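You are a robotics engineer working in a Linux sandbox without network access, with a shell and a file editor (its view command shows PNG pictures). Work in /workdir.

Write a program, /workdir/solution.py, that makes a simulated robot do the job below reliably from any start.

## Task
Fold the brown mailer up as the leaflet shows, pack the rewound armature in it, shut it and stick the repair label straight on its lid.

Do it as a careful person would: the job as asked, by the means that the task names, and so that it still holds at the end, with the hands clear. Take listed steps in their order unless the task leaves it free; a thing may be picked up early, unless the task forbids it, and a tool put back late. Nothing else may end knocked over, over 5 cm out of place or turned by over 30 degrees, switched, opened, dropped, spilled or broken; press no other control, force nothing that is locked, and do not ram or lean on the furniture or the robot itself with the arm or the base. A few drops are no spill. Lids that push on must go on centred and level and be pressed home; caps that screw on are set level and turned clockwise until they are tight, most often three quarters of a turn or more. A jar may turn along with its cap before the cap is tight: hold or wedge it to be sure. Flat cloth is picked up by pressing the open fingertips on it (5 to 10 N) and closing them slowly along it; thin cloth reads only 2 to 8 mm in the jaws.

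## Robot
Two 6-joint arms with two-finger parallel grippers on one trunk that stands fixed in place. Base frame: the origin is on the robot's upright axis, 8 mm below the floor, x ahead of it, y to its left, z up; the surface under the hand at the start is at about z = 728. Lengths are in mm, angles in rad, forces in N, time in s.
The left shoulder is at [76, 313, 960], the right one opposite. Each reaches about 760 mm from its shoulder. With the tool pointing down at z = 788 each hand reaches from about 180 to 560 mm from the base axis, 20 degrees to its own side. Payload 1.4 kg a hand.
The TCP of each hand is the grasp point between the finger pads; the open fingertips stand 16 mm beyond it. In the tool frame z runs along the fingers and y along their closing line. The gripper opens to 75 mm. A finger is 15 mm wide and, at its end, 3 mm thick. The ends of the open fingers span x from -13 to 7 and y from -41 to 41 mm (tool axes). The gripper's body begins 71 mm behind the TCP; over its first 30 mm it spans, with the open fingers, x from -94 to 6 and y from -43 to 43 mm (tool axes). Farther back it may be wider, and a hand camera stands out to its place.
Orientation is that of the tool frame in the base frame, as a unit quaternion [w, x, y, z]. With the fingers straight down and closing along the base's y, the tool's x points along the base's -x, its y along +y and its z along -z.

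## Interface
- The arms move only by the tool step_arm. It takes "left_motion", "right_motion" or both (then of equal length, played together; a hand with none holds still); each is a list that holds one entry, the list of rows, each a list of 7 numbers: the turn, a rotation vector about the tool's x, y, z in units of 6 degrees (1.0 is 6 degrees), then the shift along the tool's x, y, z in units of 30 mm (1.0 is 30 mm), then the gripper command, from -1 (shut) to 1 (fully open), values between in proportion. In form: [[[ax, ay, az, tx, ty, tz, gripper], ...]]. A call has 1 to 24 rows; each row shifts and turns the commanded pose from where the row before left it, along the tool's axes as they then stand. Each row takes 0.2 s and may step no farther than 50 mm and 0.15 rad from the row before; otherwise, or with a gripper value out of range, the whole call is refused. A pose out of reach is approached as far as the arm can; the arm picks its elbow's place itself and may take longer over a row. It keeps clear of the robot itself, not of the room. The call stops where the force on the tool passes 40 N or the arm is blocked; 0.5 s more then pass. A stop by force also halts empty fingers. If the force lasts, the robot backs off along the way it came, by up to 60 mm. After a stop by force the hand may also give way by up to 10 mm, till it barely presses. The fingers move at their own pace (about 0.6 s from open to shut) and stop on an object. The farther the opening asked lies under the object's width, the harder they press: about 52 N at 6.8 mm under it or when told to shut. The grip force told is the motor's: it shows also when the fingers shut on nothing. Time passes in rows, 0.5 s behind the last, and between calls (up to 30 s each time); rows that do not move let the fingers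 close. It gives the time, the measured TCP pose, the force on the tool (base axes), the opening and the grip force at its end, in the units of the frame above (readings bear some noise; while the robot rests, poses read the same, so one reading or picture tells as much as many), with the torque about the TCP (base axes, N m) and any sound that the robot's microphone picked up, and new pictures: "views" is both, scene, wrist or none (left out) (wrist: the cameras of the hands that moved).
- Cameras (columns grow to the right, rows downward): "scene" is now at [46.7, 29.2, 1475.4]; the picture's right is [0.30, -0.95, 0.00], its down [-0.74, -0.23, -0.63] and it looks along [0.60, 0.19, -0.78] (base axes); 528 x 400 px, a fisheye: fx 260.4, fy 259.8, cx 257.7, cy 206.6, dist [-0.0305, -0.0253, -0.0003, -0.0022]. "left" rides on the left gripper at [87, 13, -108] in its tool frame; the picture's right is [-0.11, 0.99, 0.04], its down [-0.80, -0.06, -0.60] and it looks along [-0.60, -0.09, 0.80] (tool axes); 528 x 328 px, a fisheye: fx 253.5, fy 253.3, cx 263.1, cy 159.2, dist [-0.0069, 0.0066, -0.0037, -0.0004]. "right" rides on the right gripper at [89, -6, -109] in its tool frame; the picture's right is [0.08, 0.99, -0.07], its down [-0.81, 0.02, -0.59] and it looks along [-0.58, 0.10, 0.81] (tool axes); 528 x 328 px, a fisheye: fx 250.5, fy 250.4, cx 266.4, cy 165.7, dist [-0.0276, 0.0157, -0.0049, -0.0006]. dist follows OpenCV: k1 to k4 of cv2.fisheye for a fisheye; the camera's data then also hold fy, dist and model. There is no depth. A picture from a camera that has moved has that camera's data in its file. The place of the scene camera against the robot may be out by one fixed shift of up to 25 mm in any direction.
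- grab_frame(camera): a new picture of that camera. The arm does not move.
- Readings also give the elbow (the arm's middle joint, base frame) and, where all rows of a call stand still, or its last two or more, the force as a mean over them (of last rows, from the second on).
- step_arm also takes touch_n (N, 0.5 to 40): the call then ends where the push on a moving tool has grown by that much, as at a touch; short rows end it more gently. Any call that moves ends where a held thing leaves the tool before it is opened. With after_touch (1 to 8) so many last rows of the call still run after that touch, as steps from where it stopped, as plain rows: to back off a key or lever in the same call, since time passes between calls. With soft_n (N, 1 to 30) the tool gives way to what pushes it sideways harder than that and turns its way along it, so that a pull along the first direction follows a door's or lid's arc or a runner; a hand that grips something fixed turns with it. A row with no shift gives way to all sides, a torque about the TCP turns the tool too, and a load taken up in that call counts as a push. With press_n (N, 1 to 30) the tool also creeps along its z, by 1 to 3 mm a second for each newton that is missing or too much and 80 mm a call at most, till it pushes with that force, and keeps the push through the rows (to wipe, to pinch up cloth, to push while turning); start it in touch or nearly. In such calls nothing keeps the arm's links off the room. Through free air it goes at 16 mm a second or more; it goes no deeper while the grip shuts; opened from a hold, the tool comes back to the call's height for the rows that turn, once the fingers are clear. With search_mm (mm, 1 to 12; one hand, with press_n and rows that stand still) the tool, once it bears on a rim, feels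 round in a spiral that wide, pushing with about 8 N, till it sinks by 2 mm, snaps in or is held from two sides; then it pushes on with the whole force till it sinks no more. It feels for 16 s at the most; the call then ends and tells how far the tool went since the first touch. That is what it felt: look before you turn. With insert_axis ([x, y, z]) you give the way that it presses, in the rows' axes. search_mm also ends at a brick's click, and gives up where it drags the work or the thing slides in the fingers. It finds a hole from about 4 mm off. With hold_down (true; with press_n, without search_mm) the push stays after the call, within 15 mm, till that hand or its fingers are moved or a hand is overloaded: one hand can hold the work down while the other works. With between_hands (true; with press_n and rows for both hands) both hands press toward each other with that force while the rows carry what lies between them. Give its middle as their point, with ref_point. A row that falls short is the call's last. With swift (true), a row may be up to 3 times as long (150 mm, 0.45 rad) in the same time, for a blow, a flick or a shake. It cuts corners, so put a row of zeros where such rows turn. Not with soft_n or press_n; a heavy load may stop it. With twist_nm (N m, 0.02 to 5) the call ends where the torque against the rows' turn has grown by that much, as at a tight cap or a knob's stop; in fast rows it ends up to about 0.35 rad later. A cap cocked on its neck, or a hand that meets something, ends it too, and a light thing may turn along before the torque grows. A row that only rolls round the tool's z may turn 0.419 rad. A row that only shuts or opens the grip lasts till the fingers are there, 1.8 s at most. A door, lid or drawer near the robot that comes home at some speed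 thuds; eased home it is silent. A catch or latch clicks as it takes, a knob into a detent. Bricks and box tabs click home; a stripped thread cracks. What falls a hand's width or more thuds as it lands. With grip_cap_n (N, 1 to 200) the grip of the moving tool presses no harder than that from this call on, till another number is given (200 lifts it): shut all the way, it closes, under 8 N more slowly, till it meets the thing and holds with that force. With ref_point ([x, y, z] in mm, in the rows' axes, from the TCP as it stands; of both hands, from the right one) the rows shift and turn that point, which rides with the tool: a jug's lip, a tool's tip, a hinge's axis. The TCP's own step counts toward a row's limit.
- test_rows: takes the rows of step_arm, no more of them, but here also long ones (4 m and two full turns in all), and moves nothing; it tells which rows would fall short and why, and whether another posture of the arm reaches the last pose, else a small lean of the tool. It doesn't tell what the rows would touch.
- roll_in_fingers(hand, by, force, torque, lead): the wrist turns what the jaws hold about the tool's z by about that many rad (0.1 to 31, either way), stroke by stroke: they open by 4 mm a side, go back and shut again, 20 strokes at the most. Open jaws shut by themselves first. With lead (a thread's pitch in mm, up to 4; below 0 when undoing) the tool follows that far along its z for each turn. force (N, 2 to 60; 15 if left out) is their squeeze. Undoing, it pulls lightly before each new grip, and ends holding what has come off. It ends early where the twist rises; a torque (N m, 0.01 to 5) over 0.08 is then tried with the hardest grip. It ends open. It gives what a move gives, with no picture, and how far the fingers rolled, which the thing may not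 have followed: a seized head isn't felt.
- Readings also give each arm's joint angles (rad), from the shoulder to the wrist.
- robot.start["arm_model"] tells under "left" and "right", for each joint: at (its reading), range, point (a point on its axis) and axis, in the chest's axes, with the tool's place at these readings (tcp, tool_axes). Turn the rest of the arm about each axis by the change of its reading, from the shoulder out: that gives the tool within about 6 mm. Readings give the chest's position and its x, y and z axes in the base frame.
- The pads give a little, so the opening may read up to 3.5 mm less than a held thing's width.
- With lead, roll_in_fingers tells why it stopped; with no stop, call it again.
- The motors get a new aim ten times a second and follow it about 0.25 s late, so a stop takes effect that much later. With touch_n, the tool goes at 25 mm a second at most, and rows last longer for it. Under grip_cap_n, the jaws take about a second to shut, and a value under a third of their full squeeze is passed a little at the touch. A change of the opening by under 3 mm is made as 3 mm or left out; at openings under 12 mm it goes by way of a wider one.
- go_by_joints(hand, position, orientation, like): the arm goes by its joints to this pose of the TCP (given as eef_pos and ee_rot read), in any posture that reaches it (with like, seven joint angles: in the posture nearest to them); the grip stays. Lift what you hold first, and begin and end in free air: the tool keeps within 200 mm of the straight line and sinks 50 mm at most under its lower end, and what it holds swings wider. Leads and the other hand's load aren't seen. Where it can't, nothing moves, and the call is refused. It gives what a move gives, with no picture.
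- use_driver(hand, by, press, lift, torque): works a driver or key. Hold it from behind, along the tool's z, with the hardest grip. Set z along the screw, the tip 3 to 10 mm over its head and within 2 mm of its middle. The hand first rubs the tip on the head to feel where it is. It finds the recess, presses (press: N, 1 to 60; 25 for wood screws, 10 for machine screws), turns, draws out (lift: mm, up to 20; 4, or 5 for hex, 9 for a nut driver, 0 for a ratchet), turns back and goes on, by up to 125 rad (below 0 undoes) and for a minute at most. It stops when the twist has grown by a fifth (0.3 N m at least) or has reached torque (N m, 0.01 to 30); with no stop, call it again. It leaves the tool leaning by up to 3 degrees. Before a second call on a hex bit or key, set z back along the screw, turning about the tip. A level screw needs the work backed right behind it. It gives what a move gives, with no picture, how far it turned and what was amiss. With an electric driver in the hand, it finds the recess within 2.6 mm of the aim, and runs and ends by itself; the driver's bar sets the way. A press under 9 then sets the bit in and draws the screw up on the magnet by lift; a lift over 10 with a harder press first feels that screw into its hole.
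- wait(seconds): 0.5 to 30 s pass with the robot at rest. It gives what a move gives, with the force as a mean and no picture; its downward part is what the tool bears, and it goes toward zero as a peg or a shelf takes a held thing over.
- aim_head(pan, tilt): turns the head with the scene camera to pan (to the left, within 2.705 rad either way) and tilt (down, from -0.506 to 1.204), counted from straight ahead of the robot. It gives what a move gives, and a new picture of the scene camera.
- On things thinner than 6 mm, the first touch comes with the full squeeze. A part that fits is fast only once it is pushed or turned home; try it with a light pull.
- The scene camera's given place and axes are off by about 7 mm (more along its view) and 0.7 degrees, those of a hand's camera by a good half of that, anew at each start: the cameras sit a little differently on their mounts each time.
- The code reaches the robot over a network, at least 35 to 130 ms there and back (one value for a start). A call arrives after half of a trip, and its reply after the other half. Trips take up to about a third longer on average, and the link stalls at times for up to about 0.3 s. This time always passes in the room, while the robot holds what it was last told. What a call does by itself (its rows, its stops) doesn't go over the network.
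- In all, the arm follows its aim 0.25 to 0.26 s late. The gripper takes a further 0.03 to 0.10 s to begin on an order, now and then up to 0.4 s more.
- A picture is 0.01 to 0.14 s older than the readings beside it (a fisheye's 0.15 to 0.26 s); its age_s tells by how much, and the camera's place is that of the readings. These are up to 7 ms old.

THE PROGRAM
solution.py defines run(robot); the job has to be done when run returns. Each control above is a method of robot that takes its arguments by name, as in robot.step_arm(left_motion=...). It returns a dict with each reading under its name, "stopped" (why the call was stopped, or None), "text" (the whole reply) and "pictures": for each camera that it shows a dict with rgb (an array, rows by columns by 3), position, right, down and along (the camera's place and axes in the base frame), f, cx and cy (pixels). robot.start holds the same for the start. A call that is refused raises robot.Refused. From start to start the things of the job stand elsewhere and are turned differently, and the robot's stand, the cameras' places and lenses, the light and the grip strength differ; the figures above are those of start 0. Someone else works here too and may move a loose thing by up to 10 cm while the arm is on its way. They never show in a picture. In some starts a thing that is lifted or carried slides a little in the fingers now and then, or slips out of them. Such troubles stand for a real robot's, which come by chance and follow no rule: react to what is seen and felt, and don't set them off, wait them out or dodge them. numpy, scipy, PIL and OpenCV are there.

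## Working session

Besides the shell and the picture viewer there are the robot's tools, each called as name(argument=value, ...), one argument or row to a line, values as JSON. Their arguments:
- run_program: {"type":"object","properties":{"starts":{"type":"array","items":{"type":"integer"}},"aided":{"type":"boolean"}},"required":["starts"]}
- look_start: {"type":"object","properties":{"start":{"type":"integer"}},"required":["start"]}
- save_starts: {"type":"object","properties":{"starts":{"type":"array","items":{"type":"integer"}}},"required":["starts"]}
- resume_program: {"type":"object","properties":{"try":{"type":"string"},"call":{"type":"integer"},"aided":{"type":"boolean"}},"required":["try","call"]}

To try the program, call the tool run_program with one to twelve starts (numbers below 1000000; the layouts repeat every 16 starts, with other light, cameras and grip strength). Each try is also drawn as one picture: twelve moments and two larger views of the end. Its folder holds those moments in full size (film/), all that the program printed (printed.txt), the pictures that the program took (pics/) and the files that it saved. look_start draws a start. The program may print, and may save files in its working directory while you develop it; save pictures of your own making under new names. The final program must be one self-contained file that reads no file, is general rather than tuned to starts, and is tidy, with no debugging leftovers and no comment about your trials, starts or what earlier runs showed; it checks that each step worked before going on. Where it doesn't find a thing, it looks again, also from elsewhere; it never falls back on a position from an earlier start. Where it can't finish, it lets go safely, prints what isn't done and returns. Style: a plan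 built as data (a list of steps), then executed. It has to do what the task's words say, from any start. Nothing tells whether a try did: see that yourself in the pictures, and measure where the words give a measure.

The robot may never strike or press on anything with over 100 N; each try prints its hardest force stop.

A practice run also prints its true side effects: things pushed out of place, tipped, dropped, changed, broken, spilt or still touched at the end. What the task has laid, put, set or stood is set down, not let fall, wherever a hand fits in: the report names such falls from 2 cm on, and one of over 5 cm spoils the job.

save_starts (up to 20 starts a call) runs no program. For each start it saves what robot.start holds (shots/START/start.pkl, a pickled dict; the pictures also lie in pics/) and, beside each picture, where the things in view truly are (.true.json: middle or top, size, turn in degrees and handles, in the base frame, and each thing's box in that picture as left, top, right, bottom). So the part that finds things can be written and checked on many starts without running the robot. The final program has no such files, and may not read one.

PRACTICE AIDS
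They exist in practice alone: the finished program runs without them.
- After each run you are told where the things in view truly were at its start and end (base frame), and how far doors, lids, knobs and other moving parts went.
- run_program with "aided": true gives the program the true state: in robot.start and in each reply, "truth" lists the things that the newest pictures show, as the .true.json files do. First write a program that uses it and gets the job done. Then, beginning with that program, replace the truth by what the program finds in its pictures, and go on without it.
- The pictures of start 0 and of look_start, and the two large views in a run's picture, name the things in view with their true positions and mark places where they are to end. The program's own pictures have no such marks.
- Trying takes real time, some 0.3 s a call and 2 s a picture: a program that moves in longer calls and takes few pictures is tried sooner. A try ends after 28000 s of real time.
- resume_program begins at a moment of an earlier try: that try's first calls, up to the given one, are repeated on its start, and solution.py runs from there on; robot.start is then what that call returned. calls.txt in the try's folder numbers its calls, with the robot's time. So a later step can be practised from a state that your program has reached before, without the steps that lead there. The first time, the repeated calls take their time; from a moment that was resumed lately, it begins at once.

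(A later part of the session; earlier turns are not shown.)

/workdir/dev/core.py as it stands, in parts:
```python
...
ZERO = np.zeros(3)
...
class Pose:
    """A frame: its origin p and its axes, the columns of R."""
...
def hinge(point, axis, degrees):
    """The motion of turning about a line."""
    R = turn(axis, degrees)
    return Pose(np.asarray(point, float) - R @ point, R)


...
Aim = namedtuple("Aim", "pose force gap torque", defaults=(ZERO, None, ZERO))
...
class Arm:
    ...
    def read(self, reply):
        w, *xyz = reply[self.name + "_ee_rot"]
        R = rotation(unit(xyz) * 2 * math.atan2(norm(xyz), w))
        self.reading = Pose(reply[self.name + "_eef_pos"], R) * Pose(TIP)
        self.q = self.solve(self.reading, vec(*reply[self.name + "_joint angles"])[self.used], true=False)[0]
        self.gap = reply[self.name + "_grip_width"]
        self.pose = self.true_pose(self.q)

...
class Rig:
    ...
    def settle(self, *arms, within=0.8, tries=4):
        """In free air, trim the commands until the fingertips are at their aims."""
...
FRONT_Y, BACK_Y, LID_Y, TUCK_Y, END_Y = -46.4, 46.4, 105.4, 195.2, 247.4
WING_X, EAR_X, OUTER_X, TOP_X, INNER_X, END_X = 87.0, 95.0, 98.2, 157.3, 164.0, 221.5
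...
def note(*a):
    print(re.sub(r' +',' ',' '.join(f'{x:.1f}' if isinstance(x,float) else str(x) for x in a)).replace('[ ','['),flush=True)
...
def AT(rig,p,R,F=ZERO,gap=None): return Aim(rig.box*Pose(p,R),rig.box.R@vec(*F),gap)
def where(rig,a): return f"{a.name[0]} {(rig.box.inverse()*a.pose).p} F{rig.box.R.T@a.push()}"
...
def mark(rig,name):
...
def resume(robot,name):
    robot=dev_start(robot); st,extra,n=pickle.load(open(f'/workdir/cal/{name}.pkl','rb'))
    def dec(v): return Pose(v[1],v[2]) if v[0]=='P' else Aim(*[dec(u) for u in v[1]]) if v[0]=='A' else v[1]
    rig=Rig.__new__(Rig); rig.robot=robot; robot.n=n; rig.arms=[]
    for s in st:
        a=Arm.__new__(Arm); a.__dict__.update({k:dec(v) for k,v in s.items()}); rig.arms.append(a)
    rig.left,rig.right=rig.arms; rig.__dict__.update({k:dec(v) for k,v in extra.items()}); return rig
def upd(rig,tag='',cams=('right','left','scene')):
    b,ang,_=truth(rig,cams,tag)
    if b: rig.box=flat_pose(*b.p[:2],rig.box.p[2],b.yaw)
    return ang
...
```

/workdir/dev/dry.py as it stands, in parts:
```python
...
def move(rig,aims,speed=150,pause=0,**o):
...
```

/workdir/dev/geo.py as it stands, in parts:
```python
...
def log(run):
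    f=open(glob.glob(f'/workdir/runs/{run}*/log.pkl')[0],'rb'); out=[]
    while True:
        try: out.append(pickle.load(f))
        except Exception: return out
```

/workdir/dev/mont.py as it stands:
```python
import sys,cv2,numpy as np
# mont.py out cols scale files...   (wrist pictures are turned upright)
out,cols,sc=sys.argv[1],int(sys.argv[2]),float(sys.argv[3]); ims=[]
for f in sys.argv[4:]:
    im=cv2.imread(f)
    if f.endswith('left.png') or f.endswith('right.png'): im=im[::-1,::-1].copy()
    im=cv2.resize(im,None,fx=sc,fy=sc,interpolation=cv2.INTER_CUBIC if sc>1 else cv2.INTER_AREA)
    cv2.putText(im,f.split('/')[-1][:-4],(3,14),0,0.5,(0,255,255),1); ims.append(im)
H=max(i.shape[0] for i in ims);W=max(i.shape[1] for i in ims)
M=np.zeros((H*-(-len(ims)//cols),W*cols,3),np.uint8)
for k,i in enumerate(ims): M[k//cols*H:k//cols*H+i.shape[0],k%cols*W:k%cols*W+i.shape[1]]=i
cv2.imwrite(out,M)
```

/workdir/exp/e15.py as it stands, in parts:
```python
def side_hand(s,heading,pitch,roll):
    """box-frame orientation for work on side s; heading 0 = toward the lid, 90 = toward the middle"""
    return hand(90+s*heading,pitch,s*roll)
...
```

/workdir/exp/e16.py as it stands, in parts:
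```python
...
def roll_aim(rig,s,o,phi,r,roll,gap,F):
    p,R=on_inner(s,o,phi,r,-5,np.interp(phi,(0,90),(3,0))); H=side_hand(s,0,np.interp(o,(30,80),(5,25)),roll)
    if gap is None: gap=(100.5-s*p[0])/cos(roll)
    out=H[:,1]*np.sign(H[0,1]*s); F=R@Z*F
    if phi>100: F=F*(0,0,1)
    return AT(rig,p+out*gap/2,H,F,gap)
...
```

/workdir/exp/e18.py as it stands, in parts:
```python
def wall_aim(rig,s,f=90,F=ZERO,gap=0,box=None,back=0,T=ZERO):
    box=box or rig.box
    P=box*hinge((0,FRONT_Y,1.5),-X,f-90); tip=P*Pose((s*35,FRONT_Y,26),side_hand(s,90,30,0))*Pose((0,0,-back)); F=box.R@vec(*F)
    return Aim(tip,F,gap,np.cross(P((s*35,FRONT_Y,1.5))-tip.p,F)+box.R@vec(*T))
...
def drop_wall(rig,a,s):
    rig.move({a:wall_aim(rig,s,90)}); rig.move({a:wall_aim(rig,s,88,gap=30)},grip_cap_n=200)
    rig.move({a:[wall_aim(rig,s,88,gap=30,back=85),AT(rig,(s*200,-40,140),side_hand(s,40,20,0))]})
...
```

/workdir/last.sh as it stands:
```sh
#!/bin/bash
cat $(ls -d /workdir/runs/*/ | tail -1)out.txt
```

```bash
cd /workdir/runs/045_start7/pics && python3 /workdir/dev/mont.py /workdir/tmp/m.png 2 1.4 281_left.png 280_right.png 329_right.png 333_right.png 341_right.png 348_left.png
```

```text
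(no output)
```

View /workdir/tmp/m.png

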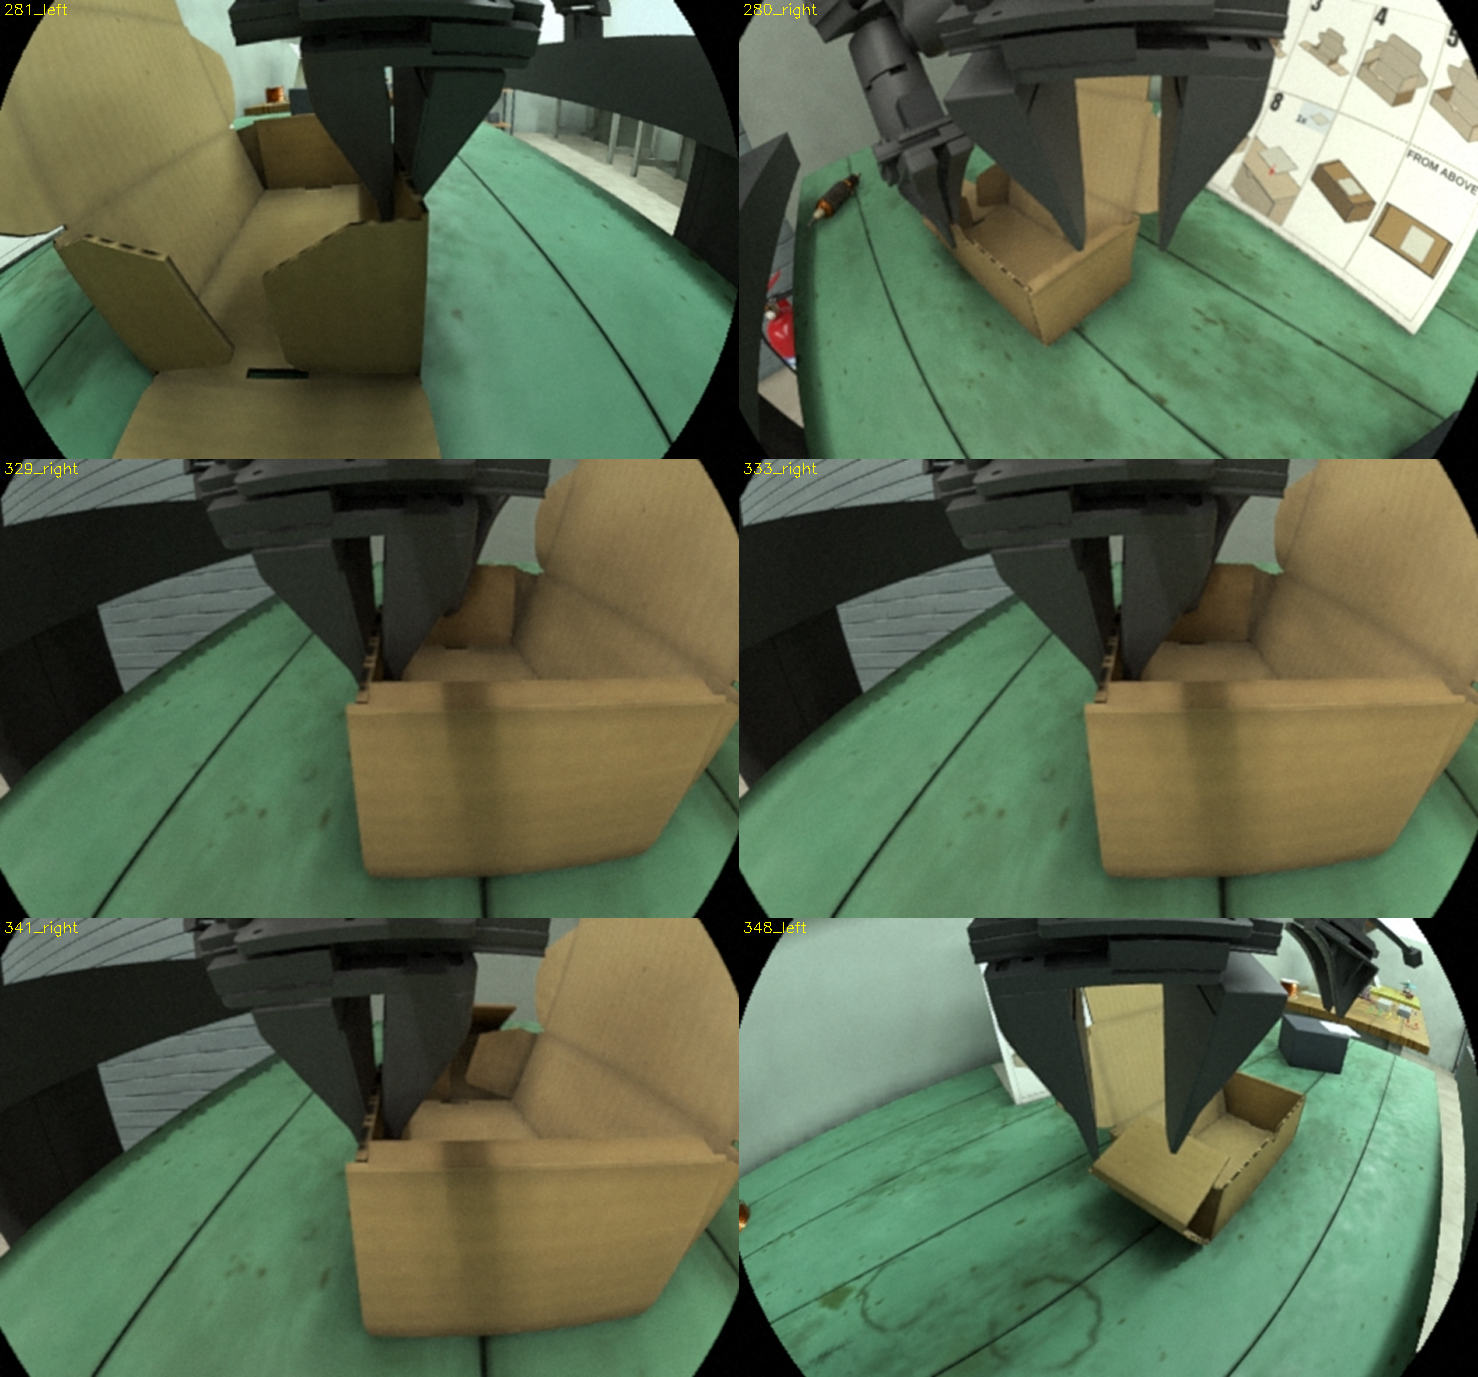

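```bash
cd /workdir && cat > exp/e19.py <<'E'
def off_side(rig,a,s):
    rig.move({a:[Aim(a.aim.pose*Pose((0,0,-40))),AT(rig,(s*170,-30,130),side_hand(s,40,20,0))]}); upd(rig,'off')
def side(rig,a,h,s):
    tilted=rig.box*Pose(5*Z)*hinge((-s*OUTER_X,0,0),-s*Y,3)*hinge((0,BACK_Y,0),-X,4)
    H=side_hand(s,0,5,30)
    rig.move({h:wall_aim(rig,-s,box=tilted),a:[AT(rig,(s*240,-5,90),H,gap=0)]})
    rig.move({a:[AT(rig,(s*240,-5,20),H),AT(rig,(s*238,-5,3),H),AT(rig,(s*215,-5,3),H)]},80)
    def S(o,phi,r):
        aim=roll_aim(rig,s,o,phi,r,33,0,1); return aim._replace(force=aim.force-rig.box.R@X*s*1.5)
    rig.move({a:[S(8,8,50),S(15,14,50),S(25,16,50)],h:[wall_aim(rig,-s,90,(0,0,-6)),wall_aim(rig,-s,90,(0,0,-14))]},70); upd(rig)
    P=[(35,10,47,33,0,.5),(50,8,45,35,0,.6),(65,8,42,38,20,.7),(78,8,36,41,50,.8),(90,10,30,41,60,1.5),(90,30,30,41,60,4),(90,50,33,41,None,2.5),(90,65,38,41,None,1.5),(90,90,38,30,None,1.5),(90,112,36,22,None,2),(90,135,34,15,None,2),(90,155,33,8,None,2),(90,176,32,-2,None,0)]
    rig.move({a:[roll_aim(rig,s,*p) for p in P]},70); note(where(rig,a),a.gap); upd(rig)
    rig.move({a:roll_aim(rig,s,90,180,32,-4,10,0)._replace(gap=0)},grip_cap_n=12); note(where(rig,a),a.gap); upd(rig)
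    rig.move({a:roll_aim(rig,s,90,180,42,-4,10,0)._replace(gap=0,force=-12*Z)},40); note(where(rig,a),a.gap); upd(rig)
    rig.move({a:a.aim._replace(force=ZERO)})
    rig.move({a:a.aim._replace(gap=30)},grip_cap_n=200); upd(rig)
    H=side_hand(s,0,25,0)
    rig.move({a:[AT(rig,(s*95,-5,75),H),AT(rig,(s*92,-5,72),H,gap=0)]}); rig.settle(a)
    rig.move({a:[AT(rig,(s*92,-5,63),H),AT(rig,(s*92,-5,62),H,(0,0,-12))]},50); note(where(rig,a),a.gap); upd(rig)
def run(robot):
    rig=resume(robot,'x8'); L,R=rig.arms
    side(rig,L,R,-1)
    off_side(rig,L,-1); drop_wall(rig,R,1); upd(rig,'free'); mark(rig,'x9')
E
./build.sh exp/e2.py exp/e9.py exp/e11.py exp/e15.py exp/e16.py exp/e18.py exp/e19.py; python3 dev/dry.py
```

```text
(no output)
```

resume_program(
  try="045_start7",
  call=260,
  aided=true,
)

```text
start 7: the program ran to its end; ended at 303 s after 43 calls; force stops 0; side effects: none; picture: runs/046_start7/film.png
truly, at the start (base frame, mm): brown mailer middle [335.0, 4.0, 724.0], turned -75.0 degrees; rewound armature middle [213.0, 337.0, 741.0], turned 52.0 degrees; brown mailer inside top [339.0, 5.0, 726.0], turned -75.0 degrees; repair label middle [413.0, -435.0, 798.0], turned -54.0 degrees; brown mailer left back ear middle [378.0, 134.0, 724.0], turned to 0.0 degrees (shut 90.0, open 0.0); brown mailer left outer wall middle [302.0, 128.0, 724.0], turned to -0.0 degrees (shut 90.0, open 0.0); brown mailer left wall top middle [294.0, 160.0, 724.0], turned to -0.0 degrees (shut 90.0, open 0.0); brown mailer left lid wing middle [453.0, 147.0, 724.0], turned to 0.0 degrees (shut 90.0, open 0.0); brown mailer left inner wall middle [286.0, 191.0, 724.0], turned to -0.0 degrees (shut 90.0, open 0.0); brown mailer back wall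 middle [408.0, 24.0, 724.0], turned to -0.0 degrees (shut 90.0, open 0.0); brown mailer right inner wall middle [383.0, -182.0, 724.0], turned to -0.0 degrees (shut 90.0, open 0.0); brown mailer left front ear middle [234.0, 97.0, 724.0], turned to -0.0 degrees (shut 90.0, open 0.0); brown mailer right wall top middle [375.0, -151.0, 724.0], turned to -0.0 degrees (shut 90.0, open 0.0); brown mailer lid middle [480.0, 42.0, 724.0], turned to -0.0 degrees (shut 90.0, open 0.0); brown mailer right outer wall middle [367.0, -119.0, 724.0], turned to -0.0 degrees (shut 90.0, open 0.0); brown mailer right front ear middle [292.0, -126.0, 724.0], turned to -0.0 degrees (shut 90.0, open 0.0)
truly, at the end (base frame, mm): brown mailer middle [393.0, 9.0, 724.0], turned -84.0 degrees; rewound armature middle [213.0, 337.0, 741.0], turned 52.0 degrees; brown mailer inside top [397.0, 10.0, 726.0], turned -84.0 degrees; repair label middle [413.0, -435.0, 798.0], turned -54.0 degrees; brown mailer left inner wall middle [382.0, 119.0, 794.0], turned to 43.0 degrees (shut 90.0, open 0.0); brown mailer left wall top middle [380.0, 143.0, 774.0], turned to 49.1 degrees (shut 90.0, open 0.0); brown mailer left outer wall middle [382.0, 125.0, 748.0], turned to 51.5 degrees (shut 90.0, open 0.0); brown mailer left lid wing middle [460.0, 125.0, 823.0], turned to 0.9 degrees (shut 90.0, open 0.0); brown mailer left front ear middle [357.0, 101.0, 752.0], turned to 90.1 degrees (shut 90.0, open 0.0); brown mailer right wall top middle [402.0, -85.0, 784.0], turned to 76.3 degrees (shut 90.0, open 0.0); brown mailer left back ear middle [420.0, 111.0, 757.0], turned to 78.6 degrees (shut 90.0, open 0.0); brown mailer right lid wing middle [481.0, -91.0, 823.0], turned to 0.5 degrees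 (shut 90.0, open 0.0); brown mailer right outer wall middle [403.0, -89.0, 754.0], turned to 89.7 degrees (shut 90.0, open 0.0); brown mailer right inner wall middle [402.0, -82.0, 756.0], turned to 102.9 degrees (shut 90.0, open 0.0); brown mailer right back ear middle [438.0, -82.0, 757.0], turned to 89.3 degrees (shut 90.0, open 0.0); brown mailer front wall middle [347.0, 5.0, 754.0], turned to 90.0 degrees (shut 90.0, open 0.0)
truly, parts that move: brown mailer left back ear turns from 90 (shut) to 0 (open) degrees: 0 at the start, 0 to 91.8 on the way, 78.6 at the end; brown mailer left outer wall turns from 90 (shut) to 0 (open) degrees: -0 at the start, -0 to 90.6 on the way, 51.5 at the end; brown mailer left wall top turns from 90 (shut) to 0 (open) degrees: -0 at the start, -0 to 88.8 on the way, 49.1 at the end; brown mailer left lid wing turns from 90 (shut) to 0 (open) degrees: 0 at the start, 0 to 0.9 on the way, 0.9 at the end; brown mailer left inner wall turns from 90 (shut) to 0 (open) degrees: -0 at the start, -0.1 to 76.8 on the way, 43 at the end; brown mailer back wall turns from 90 (shut) to 0 (open) degrees: -0 at the start, -0 to 72.4 on the way, 72 at the end; brown mailer right inner wall turns from 90 (shut) to 0 (open) degrees: -0 at the start, -0 to 102.9 on the way, 102.9 at the end; brown mailer left front ear turns from 90 (shut) to 0 (open) degrees: -0 at the start, -0 to 97.1 on the way, 90.1 at the end
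```

```bash
cd /workdir && ./last.sh
```

```text
#266 B=72 F=91 Lbe=85 Lfe=96 Li=8 Lo=25 Lt=9 Rbe=89 Ri=102 Ro=89 Rt=76 box=(392, 11, 724, -83, 0)
l [-89.9 -4.5 33.4] F[-0.9 1.4 -3. ] 17.5
#271 Lbe=91 Li=76 Lo=90 Lt=86
l [-89.7 -5.8 33.6] F[-1.2 1.8 -3.5] 18.2
#275 
l [-90.2 -6.5 31.3] F[0.2 4.1 -22.6] 18.2
#279 
#284 Lbe=88 Lfe=90 Li=71 Lo=88
l [-94.3 -6.2 62.2] F[0.2 0.4 -13.1] 0.0
#293 Lbe=84 Li=53 Lo=61 Lt=62
#297 off Lbe=78 Li=43 Lo=51 Lt=49
#303 free box=(393, 9, 724, -84, 0)
MARK x9 303
```

```bash
cd /workdir && python3 - <<'E'
s=open('exp/e19.py').read()
s=s.replace("(90,90,38,30,None,1.5),(90,112,36,22,None,2),(90,135,34,15,None,2),(90,155,33,8,None,2),(90,176,32,-2,None,0)]","(90,90,40,30,None,1.5),(90,112,42,22,None,2),(90,135,45,15,None,2),(90,158,50,4,None,2)]")
s=s.replace("""    rig.move({a:roll_aim(rig,s,90,180,32,-4,10,0)._replace(gap=0)},grip_cap_n=12); note(where(rig,a),a.gap); upd(rig)
    rig.move({a:roll_aim(rig,s,90,180,42,-4,10,0)._replace(gap=0,force=-12*Z)},40); note(where(rig,a),a.gap); upd(rig)
    rig.move({a:a.aim._replace(force=ZERO)})
""","""    rig.move({a:roll_aim(rig,s,90,180,46,-2,10,0)._replace(gap=0)},60,grip_cap_n=30); note(where(rig,a),a.gap); upd(rig)
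    rig.move({a:roll_aim(rig,s,90,180,49,-2,10,0)._replace(gap=0,force=-12*Z)},40,grip_cap_n=10); note(where(rig,a),a.gap); upd(rig)
    rig.move({a:a.aim._replace(force=ZERO)})
""")
open('exp/e19.py','w').write(s)
E
./build.sh exp/e2.py exp/e9.py exp/e11.py exp/e15.py exp/e16.py exp/e18.py exp/e19.py; python3 dev/dry.py
```

```text
(no output)
```

resume_program(
  try="045_start7",
  call=260,
  aided=true,
)

```text
start 7: the program ran to its end; ended at 302 s after 43 calls; force stops 0; side effects: none; picture: runs/047_start7/film.png
truly, at the start (base frame, mm): brown mailer middle [335.0, 4.0, 724.0], turned -75.0 degrees; rewound armature middle [213.0, 337.0, 741.0], turned 52.0 degrees; brown mailer inside top [339.0, 5.0, 726.0], turned -75.0 degrees; repair label middle [413.0, -435.0, 798.0], turned -54.0 degrees; brown mailer left back ear middle [378.0, 134.0, 724.0], turned to 0.0 degrees (shut 90.0, open 0.0); brown mailer left outer wall middle [302.0, 128.0, 724.0], turned to -0.0 degrees (shut 90.0, open 0.0); brown mailer left wall top middle [294.0, 160.0, 724.0], turned to -0.0 degrees (shut 90.0, open 0.0); brown mailer left lid wing middle [453.0, 147.0, 724.0], turned to 0.0 degrees (shut 90.0, open 0.0); brown mailer left inner wall middle [286.0, 191.0, 724.0], turned to -0.0 degrees (shut 90.0, open 0.0); brown mailer back wall middle [408.0, 24.0, 724.0], turned to -0.0 degrees (shut 90.0, open 0.0); brown mailer right inner wall middle [383.0, -182.0, 724.0], turned to -0.0 degrees (shut 90.0, open 0.0); brown mailer left front ear middle [234.0, 97.0, 724.0], turned to -0.0 degrees (shut 90.0, open 0.0); brown mailer right wall top middle [375.0, -151.0, 724.0], turned to -0.0 degrees (shut 90.0, open 0.0); brown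 mailer lid middle [480.0, 42.0, 724.0], turned to -0.0 degrees (shut 90.0, open 0.0); brown mailer right outer wall middle [367.0, -119.0, 724.0], turned to -0.0 degrees (shut 90.0, open 0.0); brown mailer right front ear middle [292.0, -126.0, 724.0], turned to -0.0 degrees (shut 90.0, open 0.0)
truly, at the end (base frame, mm): brown mailer middle [392.0, 9.0, 724.0], turned -84.0 degrees; rewound armature middle [213.0, 337.0, 741.0], turned 52.0 degrees; brown mailer inside top [396.0, 9.0, 726.0], turned -84.0 degrees; repair label middle [413.0, -435.0, 798.0], turned -54.0 degrees; brown mailer left wall top middle [379.0, 144.0, 773.0], turned to 49.7 degrees (shut 90.0, open 0.0); brown mailer left inner wall middle [382.0, 116.0, 785.0], turned to 62.5 degrees (shut 90.0, open 0.0); brown mailer left outer wall middle [381.0, 126.0, 747.0], turned to 49.6 degrees (shut 90.0, open 0.0); brown mailer left lid wing middle [460.0, 124.0, 823.0], turned to 0.9 degrees (shut 90.0, open 0.0); brown mailer left front ear middle [357.0, 101.0, 752.0], turned to 89.1 degrees (shut 90.0, open 0.0); brown mailer right wall top middle [402.0, -86.0, 784.0], turned to 76.3 degrees (shut 90.0, open 0.0); brown mailer left back ear middle [419.0, 109.0, 757.0], turned to 83.8 degrees (shut 90.0, open 0.0); brown mailer right lid wing middle [482.0, -91.0, 823.0], turned to 0.5 degrees (shut 90.0, open 0.0); brown mailer right outer wall middle [402.0, -89.0, 754.0], turned to 89.7 degrees (shut 90.0, open 0.0); brown mailer right inner wall middle [402.0, -82.0, 756.0], turned to 102.8 degrees (shut 90.0, open 0.0); brown mailer right back ear middle [438.0, -82.0, 757.0], turned to 89.3 degrees (shut 90.0, open 0.0); brown mailer front wall middle [346.0, 4.0, 754.0], turned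 to 90.1 degrees (shut 90.0, open 0.0)
truly, parts that move: brown mailer left back ear turns from 90 (shut) to 0 (open) degrees: 0 at the start, 0 to 89.9 on the way, 83.8 at the end; brown mailer left outer wall turns from 90 (shut) to 0 (open) degrees: -0 at the start, -0 to 90.4 on the way, 49.6 at the end; brown mailer left wall top turns from 90 (shut) to 0 (open) degrees: -0 at the start, -0 to 90.1 on the way, 49.7 at the end; brown mailer left lid wing turns from 90 (shut) to 0 (open) degrees: 0 at the start, 0 to 0.9 on the way, 0.9 at the end; brown mailer left inner wall turns from 90 (shut) to 0 (open) degrees: -0 at the start, -0.1 to 111.3 on the way, 62.5 at the end; brown mailer back wall turns from 90 (shut) to 0 (open) degrees: -0 at the start, -0 to 72.4 on the way, 71.7 at the end; brown mailer right inner wall turns from 90 (shut) to 0 (open) degrees: -0 at the start, -0 to 102.9 on the way, 102.8 at the end; brown mailer left front ear turns from 90 (shut) to 0 (open) degrees: -0 at the start, -0 to 97 on the way, 89.1 at the end
```

```bash
cd /workdir && ./last.sh
```

```text
#266 B=72 F=91 Lbe=85 Lfe=96 Li=8 Lo=25 Lt=9 Rbe=89 Ri=102 Ro=89 Rt=76 box=(392, 10, 725, -84, 0)
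l [-85.2 -3.1 18. ] F[-0.1 0.3 -3. ] 28.1
#271 Lbe=89 Li=66 Lo=89 Lt=90
l [-94.6 -2.7 18.4] F[-0.2 0.6 -2.6] 9.1
#275 Lfe=89 Li=111 Lt=68
l [-95.2 -3.5 16.8] F[0.2 1.6 -16.6] 8.7
#279 
#284 Li=96
l [-94.3 -6.8 62.2] F[0.2 0.6 -14.1] 0.0
#293 Lbe=85 Li=67 Lo=50 Lt=51
#297 off Lbe=83 Li=62 Lt=49
#303 free 
MARK x9 303
```

```bash
cd /workdir && python3 - <<'E'
import sys; sys.path.insert(0,'dev')
import geo
for r,h in (('047','left'),('046','left')):
  L=geo.log(r)
  for i,(n,k,o,t) in enumerate(L):
    if n=='step_arm' and 6<i<24: print(i,o['time_s'],k.get('grip_cap_n'),len(k[h+'_motion'][0]),o[h+'_grip_width'],o[h+'_grasp_force'],o[h+'_eef_pos'],o[h+'_force'],o['stopped'])
E
```

```text
7 279.7 None 24 49.0 1.3 [373.2, 91.4, 775.2] [-1.6, 0.6, 6.3] None
8 281.7 None 7 28.1 0.6 [373.7, 95.0, 753.3] [-1.5, 1.1, 2.1] None
12 283.1 30 3 9.1 14.0 [373.2, 103.1, 753.8] [2.0, -1.3, 1.4] None
16 284.7 10 4 8.7 32.0 [372.4, 103.6, 752.2] [1.1, -0.5, 16.6] None
20 286.2 None 4 8.7 32.1 [373.1, 102.7, 753.5] [1.0, 0.9, 4.4] None
21 287.2 200 1 29.6 0.5 [374.5, 101.3, 753.5] [-1.0, 0.1, 3.0] None
7 279.0 None 24 45.2 0.9 [370.0, 93.6, 779.1] [-3.7, 1.2, 2.3] None
8 281.4 None 9 17.5 32.3 [370.5, 99.2, 769.1] [-1.4, 0.8, 2.9] None
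12 282.9 12 1 18.2 13.8 [370.9, 98.8, 769.4] [-2.3, 2.6, 3.4] None
16 284.5 None 4 18.2 15.3 [370.1, 99.2, 767.1] [-4.0, 2.0, 21.8] None
20 286.1 None 4 18.2 15.5 [372.0, 100.3, 768.3] [-2.2, -0.7, 12.7] None
21 287.2 200 1 30.4 0.9 [373.1, 99.0, 760.4] [0.3, -1.1, 3.6] None
```

```bash
cd /workdir && python3 - <<'E'
s=open('exp/e19.py').read()
s=s.replace("roll_aim(rig,s,90,180,46,-2,10,0)._replace(gap=0)},60,grip_cap_n=30)","roll_aim(rig,s,90,180,43,-2,10,0)._replace(gap=5)},60,grip_cap_n=25)")
s=s.replace("force=-12*Z)},40,grip_cap_n=10)","force=-8*Z)},40,grip_cap_n=6)")
s=s.replace("    rig.move({a:roll_aim(rig,s,90,180,49","    a.aim=a.aim._replace(gap=0)\n    rig.move({a:roll_aim(rig,s,90,180,49")
s=s.replace("for p in P]},70); note(where(rig,a),a.gap); upd(rig)","for p in P]},70); note(where(rig,a),a.gap); upd(rig); mark(rig,'x8b')")
open('exp/e19.py','w').write(s)
E
./build.sh exp/e2.py exp/e9.py exp/e11.py exp/e15.py exp/e16.py exp/e18.py exp/e19.py; python3 dev/dry.py
```

```text
(no output)
```

resume_program(
  try="045_start7",
  call=260,
  aided=true,
)

```text
start 7: the program ran to its end; ended at 299 s after 39 calls; force stops 0; side effects: none; picture: runs/048_start7/film.png
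truly, at the start (base frame, mm): brown mailer middle [335.0, 4.0, 724.0], turned -75.0 degrees; rewound armature middle [213.0, 337.0, 741.0], turned 52.0 degrees; brown mailer inside top [339.0, 5.0, 726.0], turned -75.0 degrees; repair label middle [413.0, -435.0, 798.0], turned -54.0 degrees; brown mailer left back ear middle [378.0, 134.0, 724.0], turned to 0.0 degrees (shut 90.0, open 0.0); brown mailer left outer wall middle [302.0, 128.0, 724.0], turned to -0.0 degrees (shut 90.0, open 0.0); brown mailer left wall top middle [294.0, 160.0, 724.0], turned to -0.0 degrees (shut 90.0, open 0.0); brown mailer left lid wing middle [453.0, 147.0, 724.0], turned to 0.0 degrees (shut 90.0, open 0.0); brown mailer left inner wall middle [286.0, 191.0, 724.0], turned to -0.0 degrees (shut 90.0, open 0.0); brown mailer back wall middle [408.0, 24.0, 724.0], turned to -0.0 degrees (shut 90.0, open 0.0); brown mailer right inner wall middle [383.0, -182.0, 724.0], turned to -0.0 degrees (shut 90.0, open 0.0); brown mailer left front ear middle [234.0, 97.0, 724.0], turned to -0.0 degrees (shut 90.0, open 0.0); brown mailer right wall top middle [375.0, -151.0, 724.0], turned to -0.0 degrees (shut 90.0, open 0.0); brown mailer lid middle [480.0, 42.0, 724.0], turned to -0.0 degrees (shut 90.0, open 0.0); brown mailer right outer wall middle [367.0, -119.0, 724.0], turned to -0.0 degrees (shut 90.0, open 0.0); brown mailer right front ear middle [292.0, -126.0, 724.0], turned to -0.0 degrees (shut 90.0, open 0.0)
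truly, at the end (base frame, mm): brown mailer middle [393.0, 9.0, 724.0], turned -84.0 degrees; rewound armature middle [213.0, 337.0, 741.0], turned 52.0 degrees; brown mailer inside top [397.0, 9.0, 726.0], turned -84.0 degrees; repair label middle [413.0, -435.0, 798.0], turned -54.0 degrees; brown mailer left wall top middle [383.0, 104.0, 785.0], turned to 69.8 degrees (shut 90.0, open 0.0); brown mailer left lid wing middle [460.0, 124.0, 823.0], turned to 0.9 degrees (shut 90.0, open 0.0); brown mailer left outer wall middle [383.0, 107.0, 754.0], turned to 89.8 degrees (shut 90.0, open 0.0); brown mailer left inner wall middle [384.0, 99.0, 757.0], turned to 108.0 degrees (shut 90.0, open 0.0); brown mailer right wall top middle [402.0, -86.0, 784.0], turned to 76.3 degrees (shut 90.0, open 0.0); brown mailer left back ear middle [419.0, 107.0, 757.0], turned to 89.4 degrees (shut 90.0, open 0.0); brown mailer right lid wing middle [481.0, -91.0, 823.0], turned to 0.5 degrees (shut 90.0, open 0.0); brown mailer right outer wall middle [402.0, -89.0, 754.0], turned to 89.7 degrees (shut 90.0, open 0.0); brown mailer right inner wall middle [402.0, -82.0, 756.0], turned to 102.8 degrees (shut 90.0, open 0.0); brown mailer right back ear middle [438.0, -82.0, 757.0], turned to 89.3 degrees (shut 90.0, open 0.0); brown mailer front wall middle [347.0, 4.0, 754.0], turned to 91.0 degrees (shut 90.0, open 0.0); brown mailer lid middle [471.0, 17.0, 823.0], turned to 0.2 degrees (shut 90.0, open 0.0)
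truly, parts that move: brown mailer left back ear turns from 90 (shut) to 0 (open) degrees: 0 at the start, 0 to 90 on the way, 89.4 at the end; brown mailer left outer wall turns from 90 (shut) to 0 (open) degrees: -0 at the start, -0 to 90.4 on the way, 89.8 at the end; brown mailer left wall top turns from 90 (shut) to 0 (open) degrees: -0 at the start, -0 to 90 on the way, 69.8 at the end; brown mailer left lid wing turns from 90 (shut) to 0 (open) degrees: 0 at the start, 0 to 0.9 on the way, 0.9 at the end; brown mailer left inner wall turns from 90 (shut) to 0 (open) degrees: -0 at the start, -0.1 to 110.3 on the way, 108 at the end; brown mailer back wall turns from 90 (shut) to 0 (open) degrees: -0 at the start, -0 to 72.4 on the way, 72 at the end; brown mailer right inner wall turns from 90 (shut) to 0 (open) degrees: -0 at the start, -0 to 102.9 on the way, 102.8 at the end; brown mailer left front ear turns from 90 (shut) to 0 (open) degrees: -0 at the start, -0 to 97 on the way, 89.4 at the end
```

```bash
cd /workdir && ./last.sh
```

```text
#266 B=72 F=91 Lbe=85 Lfe=96 Li=8 Lo=25 Lt=9 Rbe=89 Ri=102 Ro=89 Rt=76 box=(393, 10, 725, -84, 0)
l [-84.6 -2.9 18.1] F[-0.1 0.3 -3. ] 29.3
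#271 Lbe=89 Li=65 Lo=89 Lt=90
MARK x8b 271
l [-94.5 -3.2 18.2] F[-0.5 -0.1 -0.1] 9.5
#275 Lfe=89 Li=110 Lt=69
l [-94.8 -3.6 16.9] F[0.3 1.6 -12.9] 8.7
#279 
#284 Li=108
l [-91.9 -5.5 63.9] F[0.6 1. -15.3] 0.0
#289 
#293 off 
#299 free 
MARK x9 299
```

```bash
cd /workdir && python3 - <<'E'
import sys; sys.path.insert(0,'dev')
import geo
for r,h in (('048','left'),):
  L=geo.log(r)
  for i,(n,k,o,t) in enumerate(L):
    if n=='step_arm' and 6<i<34: print(i,o['time_s'],k.get('grip_cap_n'),o[h+'_grip_width'],o[h+'_grasp_force'],o[h+'_eef_pos'],o[h+'_force'],o['stopped'],[x for x in o if 'sound' in x or 'hear' in x])
import cv2,numpy as np
P=[o['pictures']['right']['rgb'] for n,k,o,t in L if n=='grab_frame' and k['camera']=='right']
ims=[cv2.resize(p[::-1,::-1][70:160,300:400,::-1],None,fx=5,fy=5,interpolation=cv2.INTER_CUBIC) for p in P[1:6]]
p=cv2.imread('runs/045_start7/pics/281_left.png')[::-1,::-1]
ims.append(cv2.resize(p[70:160,170:270],None,fx=5,fy=5,interpolation=cv2.INTER_CUBIC))
cv2.imwrite('tmp/m.png',np.clip(np.vstack([np.hstack(ims[:3]),np.hstack(ims[3:])])*1.7,0,255))
E
```

```text
7 279.5 None 50.9 0.5 [374.3, 91.3, 774.8] [-1.4, 0.1, 2.5] None []
8 281.5 None 29.3 0.7 [375.0, 94.5, 753.4] [-2.7, 3.0, 2.4] None []
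12 282.9 25 9.5 2.6 [373.7, 102.9, 753.6] [-3.7, 5.2, 1.5] None []
16 284.4 6 8.7 28.4 [373.3, 103.1, 752.3] [-4.6, 4.0, 14.7] None []
20 285.8 None 8.7 28.5 [374.0, 102.6, 753.1] [-4.1, 4.5, 8.1] None []
21 286.7 200 29.6 0.1 [370.2, 104.4, 746.5] [-1.8, 1.8, 1.4] None []
25 288.8 None 0.0 38.7 [372.8, 101.3, 807.6] [-1.6, 1.4, 0.0] None []
26 290.4 None 0.0 39.1 [372.1, 100.7, 799.8] [1.8, -2.1, 16.0] None []
30 293.2 None 0.0 39.3 [342.2, 179.4, 866.3] [1.6, -1.8, -0.7] None [][ WARN:0@0.082] global loadsave.cpp:1063 imwrite_ Unsupported depth image for selected encoder is fallbacked to CV_8U.
```

View /workdir/tmp/m.png

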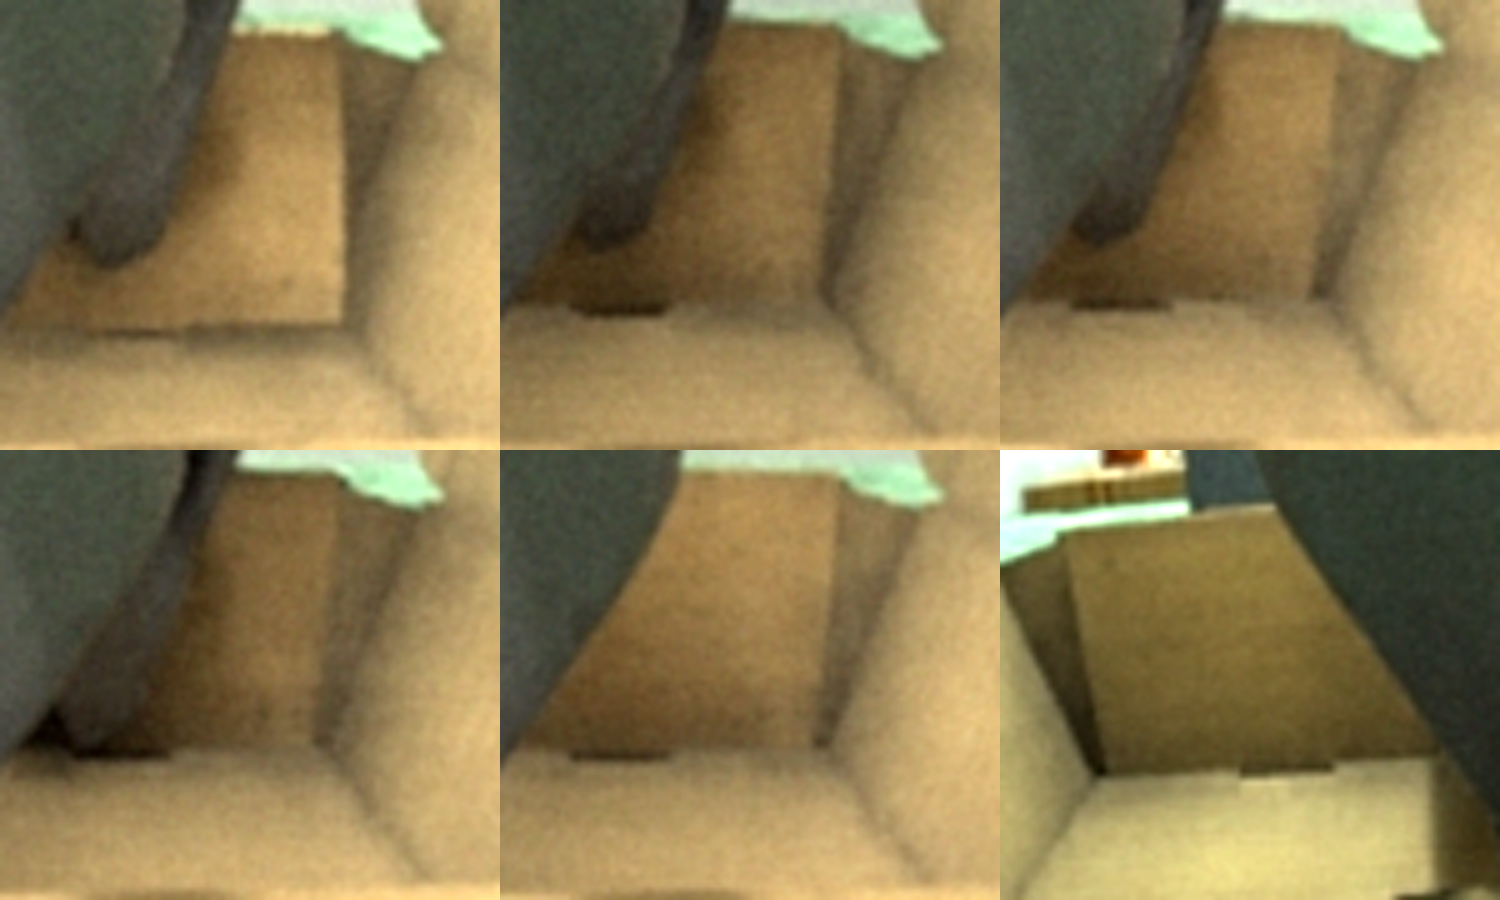

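```bash
cd /workdir && cat > exp/e20.py <<'E'
def run(robot):
    rig=resume(robot,'x9'); L,R=rig.arms
    for a,s in ((L,-1),(R,1)):
        H=side_hand(s,0,15,0)
        rig.move({a:[AT(rig,(s*92,0,100),H,gap=0),AT(rig,(s*90,0,72),H)]}); rig.settle(a)
        for N in (3,12,20):
            rig.move({a:[AT(rig,(s*90,0,63),H,(s*N*.15,0,-N))]},50); note(where(rig,a)); upd(rig)
        rig.move({a:[AT(rig,(s*90,0,64),H),AT(rig,(s*95,0,80),H,gap=30),AT(rig,(s*95,0,35),H)]},100); rig.settle(a)
        rig.move({a:a.aim._replace(gap=0)},400,grip_cap_n=6,pause=2); note(where(rig,a),a.gap); upd(rig)
        rig.move({a:AT(rig,(s*95,0,22),H,(0,0,-3))},40); note(where(rig,a),a.gap); upd(rig)
        rig.move({a:a.aim._replace(gap=30,force=ZERO)},grip_cap_n=200)
        rig.move({a:AT(rig,(s*95,0,60),H)}); off_side(rig,a,s)
    mark(rig,'x10')
E
./build.sh exp/e2.py exp/e9.py exp/e11.py exp/e15.py exp/e16.py exp/e18.py exp/e19.py exp/e20.py; python3 dev/dry.py
```

```text
(no output)
```

resume_program(
  try="048_start7",
  call=299,
  aided=true,
)

```text
start 7: the program ran to its end; ended at 345 s after 69 calls; force stops 0; side effects: none; picture: runs/049_start7/film.png
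truly, at the start (base frame, mm): brown mailer middle [335.0, 4.0, 724.0], turned -75.0 degrees; rewound armature middle [213.0, 337.0, 741.0], turned 52.0 degrees; brown mailer inside top [339.0, 5.0, 726.0], turned -75.0 degrees; repair label middle [413.0, -435.0, 798.0], turned -54.0 degrees; brown mailer left back ear middle [378.0, 134.0, 724.0], turned to 0.0 degrees (shut 90.0, open 0.0); brown mailer left outer wall middle [302.0, 128.0, 724.0], turned to -0.0 degrees (shut 90.0, open 0.0); brown mailer left wall top middle [294.0, 160.0, 724.0], turned to -0.0 degrees (shut 90.0, open 0.0); brown mailer left lid wing middle [453.0, 147.0, 724.0], turned to 0.0 degrees (shut 90.0, open 0.0); brown mailer left inner wall middle [286.0, 191.0, 724.0], turned to -0.0 degrees (shut 90.0, open 0.0); brown mailer back wall middle [408.0, 24.0, 724.0], turned to -0.0 degrees (shut 90.0, open 0.0); brown mailer right inner wall middle [383.0, -182.0, 724.0], turned to -0.0 degrees (shut 90.0, open 0.0); brown mailer left front ear middle [234.0, 97.0, 724.0], turned to -0.0 degrees (shut 90.0, open 0.0); brown mailer right wall top middle [375.0, -151.0, 724.0], turned to -0.0 degrees (shut 90.0, open 0.0); brown mailer lid middle [480.0, 42.0, 724.0], turned to -0.0 degrees (shut 90.0, open 0.0); brown mailer right outer wall middle [367.0, -119.0, 724.0], turned to -0.0 degrees (shut 90.0, open 0.0); brown mailer right front ear middle [292.0, -126.0, 724.0], turned to -0.0 degrees (shut 90.0, open 0.0)
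truly, at the end (base frame, mm): brown mailer middle [393.0, 10.0, 724.0], turned -84.0 degrees; rewound armature middle [213.0, 337.0, 741.0], turned 52.0 degrees; brown mailer inside top [397.0, 11.0, 726.0], turned -84.0 degrees; repair label middle [413.0, -435.0, 798.0], turned -54.0 degrees; brown mailer left wall top middle [383.0, 105.0, 784.0], turned to 75.3 degrees (shut 90.0, open 0.0); brown mailer right wall top middle [402.0, -84.0, 784.0], turned to 88.9 degrees (shut 90.0, open 0.0); brown mailer right lid wing middle [481.0, -90.0, 823.0], turned to 0.5 degrees (shut 90.0, open 0.0); brown mailer left lid wing middle [460.0, 126.0, 823.0], turned to 0.9 degrees (shut 90.0, open 0.0); brown mailer left outer wall middle [383.0, 108.0, 754.0], turned to 89.7 degrees (shut 90.0, open 0.0); brown mailer right outer wall middle [402.0, -88.0, 754.0], turned to 89.5 degrees (shut 90.0, open 0.0); brown mailer left inner wall middle [384.0, 101.0, 757.0], turned to 103.8 degrees (shut 90.0, open 0.0); brown mailer right inner wall middle [401.0, -81.0, 755.0], turned to 90.4 degrees (shut 90.0, open 0.0); brown mailer right back ear middle [438.0, -81.0, 757.0], turned to 89.2 degrees (shut 90.0, open 0.0); brown mailer left back ear middle [419.0, 109.0, 757.0], turned to 89.3 degrees (shut 90.0, open 0.0); brown mailer front wall middle [347.0, 6.0, 754.0], turned to 90.9 degrees (shut 90.0, open 0.0); brown mailer lid middle [471.0, 18.0, 823.0], turned to 0.2 degrees (shut 90.0, open 0.0)
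truly, parts that move: brown mailer left back ear turns from 90 (shut) to 0 (open) degrees: 0 at the start, 0 to 90 on the way, 89.3 at the end; brown mailer left outer wall turns from 90 (shut) to 0 (open) degrees: -0 at the start, -0 to 90.4 on the way, 89.7 at the end; brown mailer left wall top turns from 90 (shut) to 0 (open) degrees: -0 at the start, -0 to 90 on the way, 75.3 at the end; brown mailer left lid wing turns from 90 (shut) to 0 (open) degrees: 0 at the start, 0 to 0.9 on the way, 0.9 at the end; brown mailer left inner wall turns from 90 (shut) to 0 (open) degrees: -0 at the start, -0.1 to 111 on the way, 103.8 at the end; brown mailer back wall turns from 90 (shut) to 0 (open) degrees: -0 at the start, -0 to 72.4 on the way, 71.8 at the end; brown mailer right inner wall turns from 90 (shut) to 0 (open) degrees: -0 at the start, -0 to 102.9 on the way, 90.4 at the end; brown mailer left front ear turns from 90 (shut) to 0 (open) degrees: -0 at the start, -0 to 97 on the way, 89.4 at the end
```

```bash
cd /workdir && ./last.sh
```

```text
l [-93.5 -2.8 64.5] F[0.2 0.6 -4.7]
#308 B=72 F=91 Lbe=89 Lfe=89 Li=107 Lo=89 Lt=70 Rt=76 box=(393, 9, 724, -84, 0)
l [-94.8 -3. 63.2] F[-1.1 0.5 -13.2]
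#312 
l [-97.9 -4.4 61.5] F[-2.4 0.1 -20.5]
#316 
l [-96.3 -1.8 33.8] F[0.2 0.2 0.2] 9.1
#325 Li=111 Ro=89
l [-95.9 -1.9 31.7] F[1.1 1.4 -10. ] 9.1
#329 Li=104 Lt=75
#335 off Rbe=89 Ri=102
r [93.3 -2.2 62.8] F[0.2 0.4 -3.8]
#344 Rfe=89 Ri=98 Rt=80 heard: click
r [94.3 -2.6 61.8] F[1.4 -0. -12.2]
#348 Ri=91 Rt=87
r [95.9 -3.2 60.6] F[2.6 -0.2 -19.8]
#352 Ri=89 Rt=90
r [95.3 -1. 33. ] F[-0.2 -0. -0.4] 9.1
#358 
r [95.3 -1.2 32.6] F[-0.6 1.3 -10.1] 9.1
#362 
#368 off Rt=88
MARK x10 368
```

```bash
cd /workdir && cat > exp/e20.py <<'E'
def gf(rig,a): return re.findall(a.name+r'_grasp_force: (\S+)',rig.heard)[-1:]
def run(robot):
    rig=resume(robot,'x8b'); L,R=rig.arms; a,s=L,-1
    W=lambda r,gap,N=0:roll_aim(rig,s,90,180,r,-2,10,0)._replace(gap=gap,force=-N*Z)
    rig.move({a:W(44,0)},60,grip_cap_n=20,pause=1); note(where(rig,a),a.gap,gf(rig,a)); upd(rig)
    rig.move({a:W(48,0,5)},60); note(where(rig,a),a.gap,gf(rig,a))
    a.aim=a.aim._replace(gap=a.gap-.5)
    rig.move({a:W(48,a.aim.gap,7)},grip_cap_n=200,pause=1); note(where(rig,a),a.gap,gf(rig,a)); upd(rig)
    rig.move({a:W(40,14)}); note(where(rig,a),a.gap,gf(rig,a)); upd(rig)
    rig.move({a:W(40,0)},400,grip_cap_n=6,pause=2); note(where(rig,a),a.gap,gf(rig,a)); upd(rig)
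    rig.move({a:W(48,0,9)},40); note(where(rig,a),a.gap,gf(rig,a)); upd(rig)
E
./build.sh exp/e2.py exp/e9.py exp/e11.py exp/e15.py exp/e16.py exp/e18.py exp/e19.py exp/e20.py; python3 dev/dry.py
```

```text
(no output)
```

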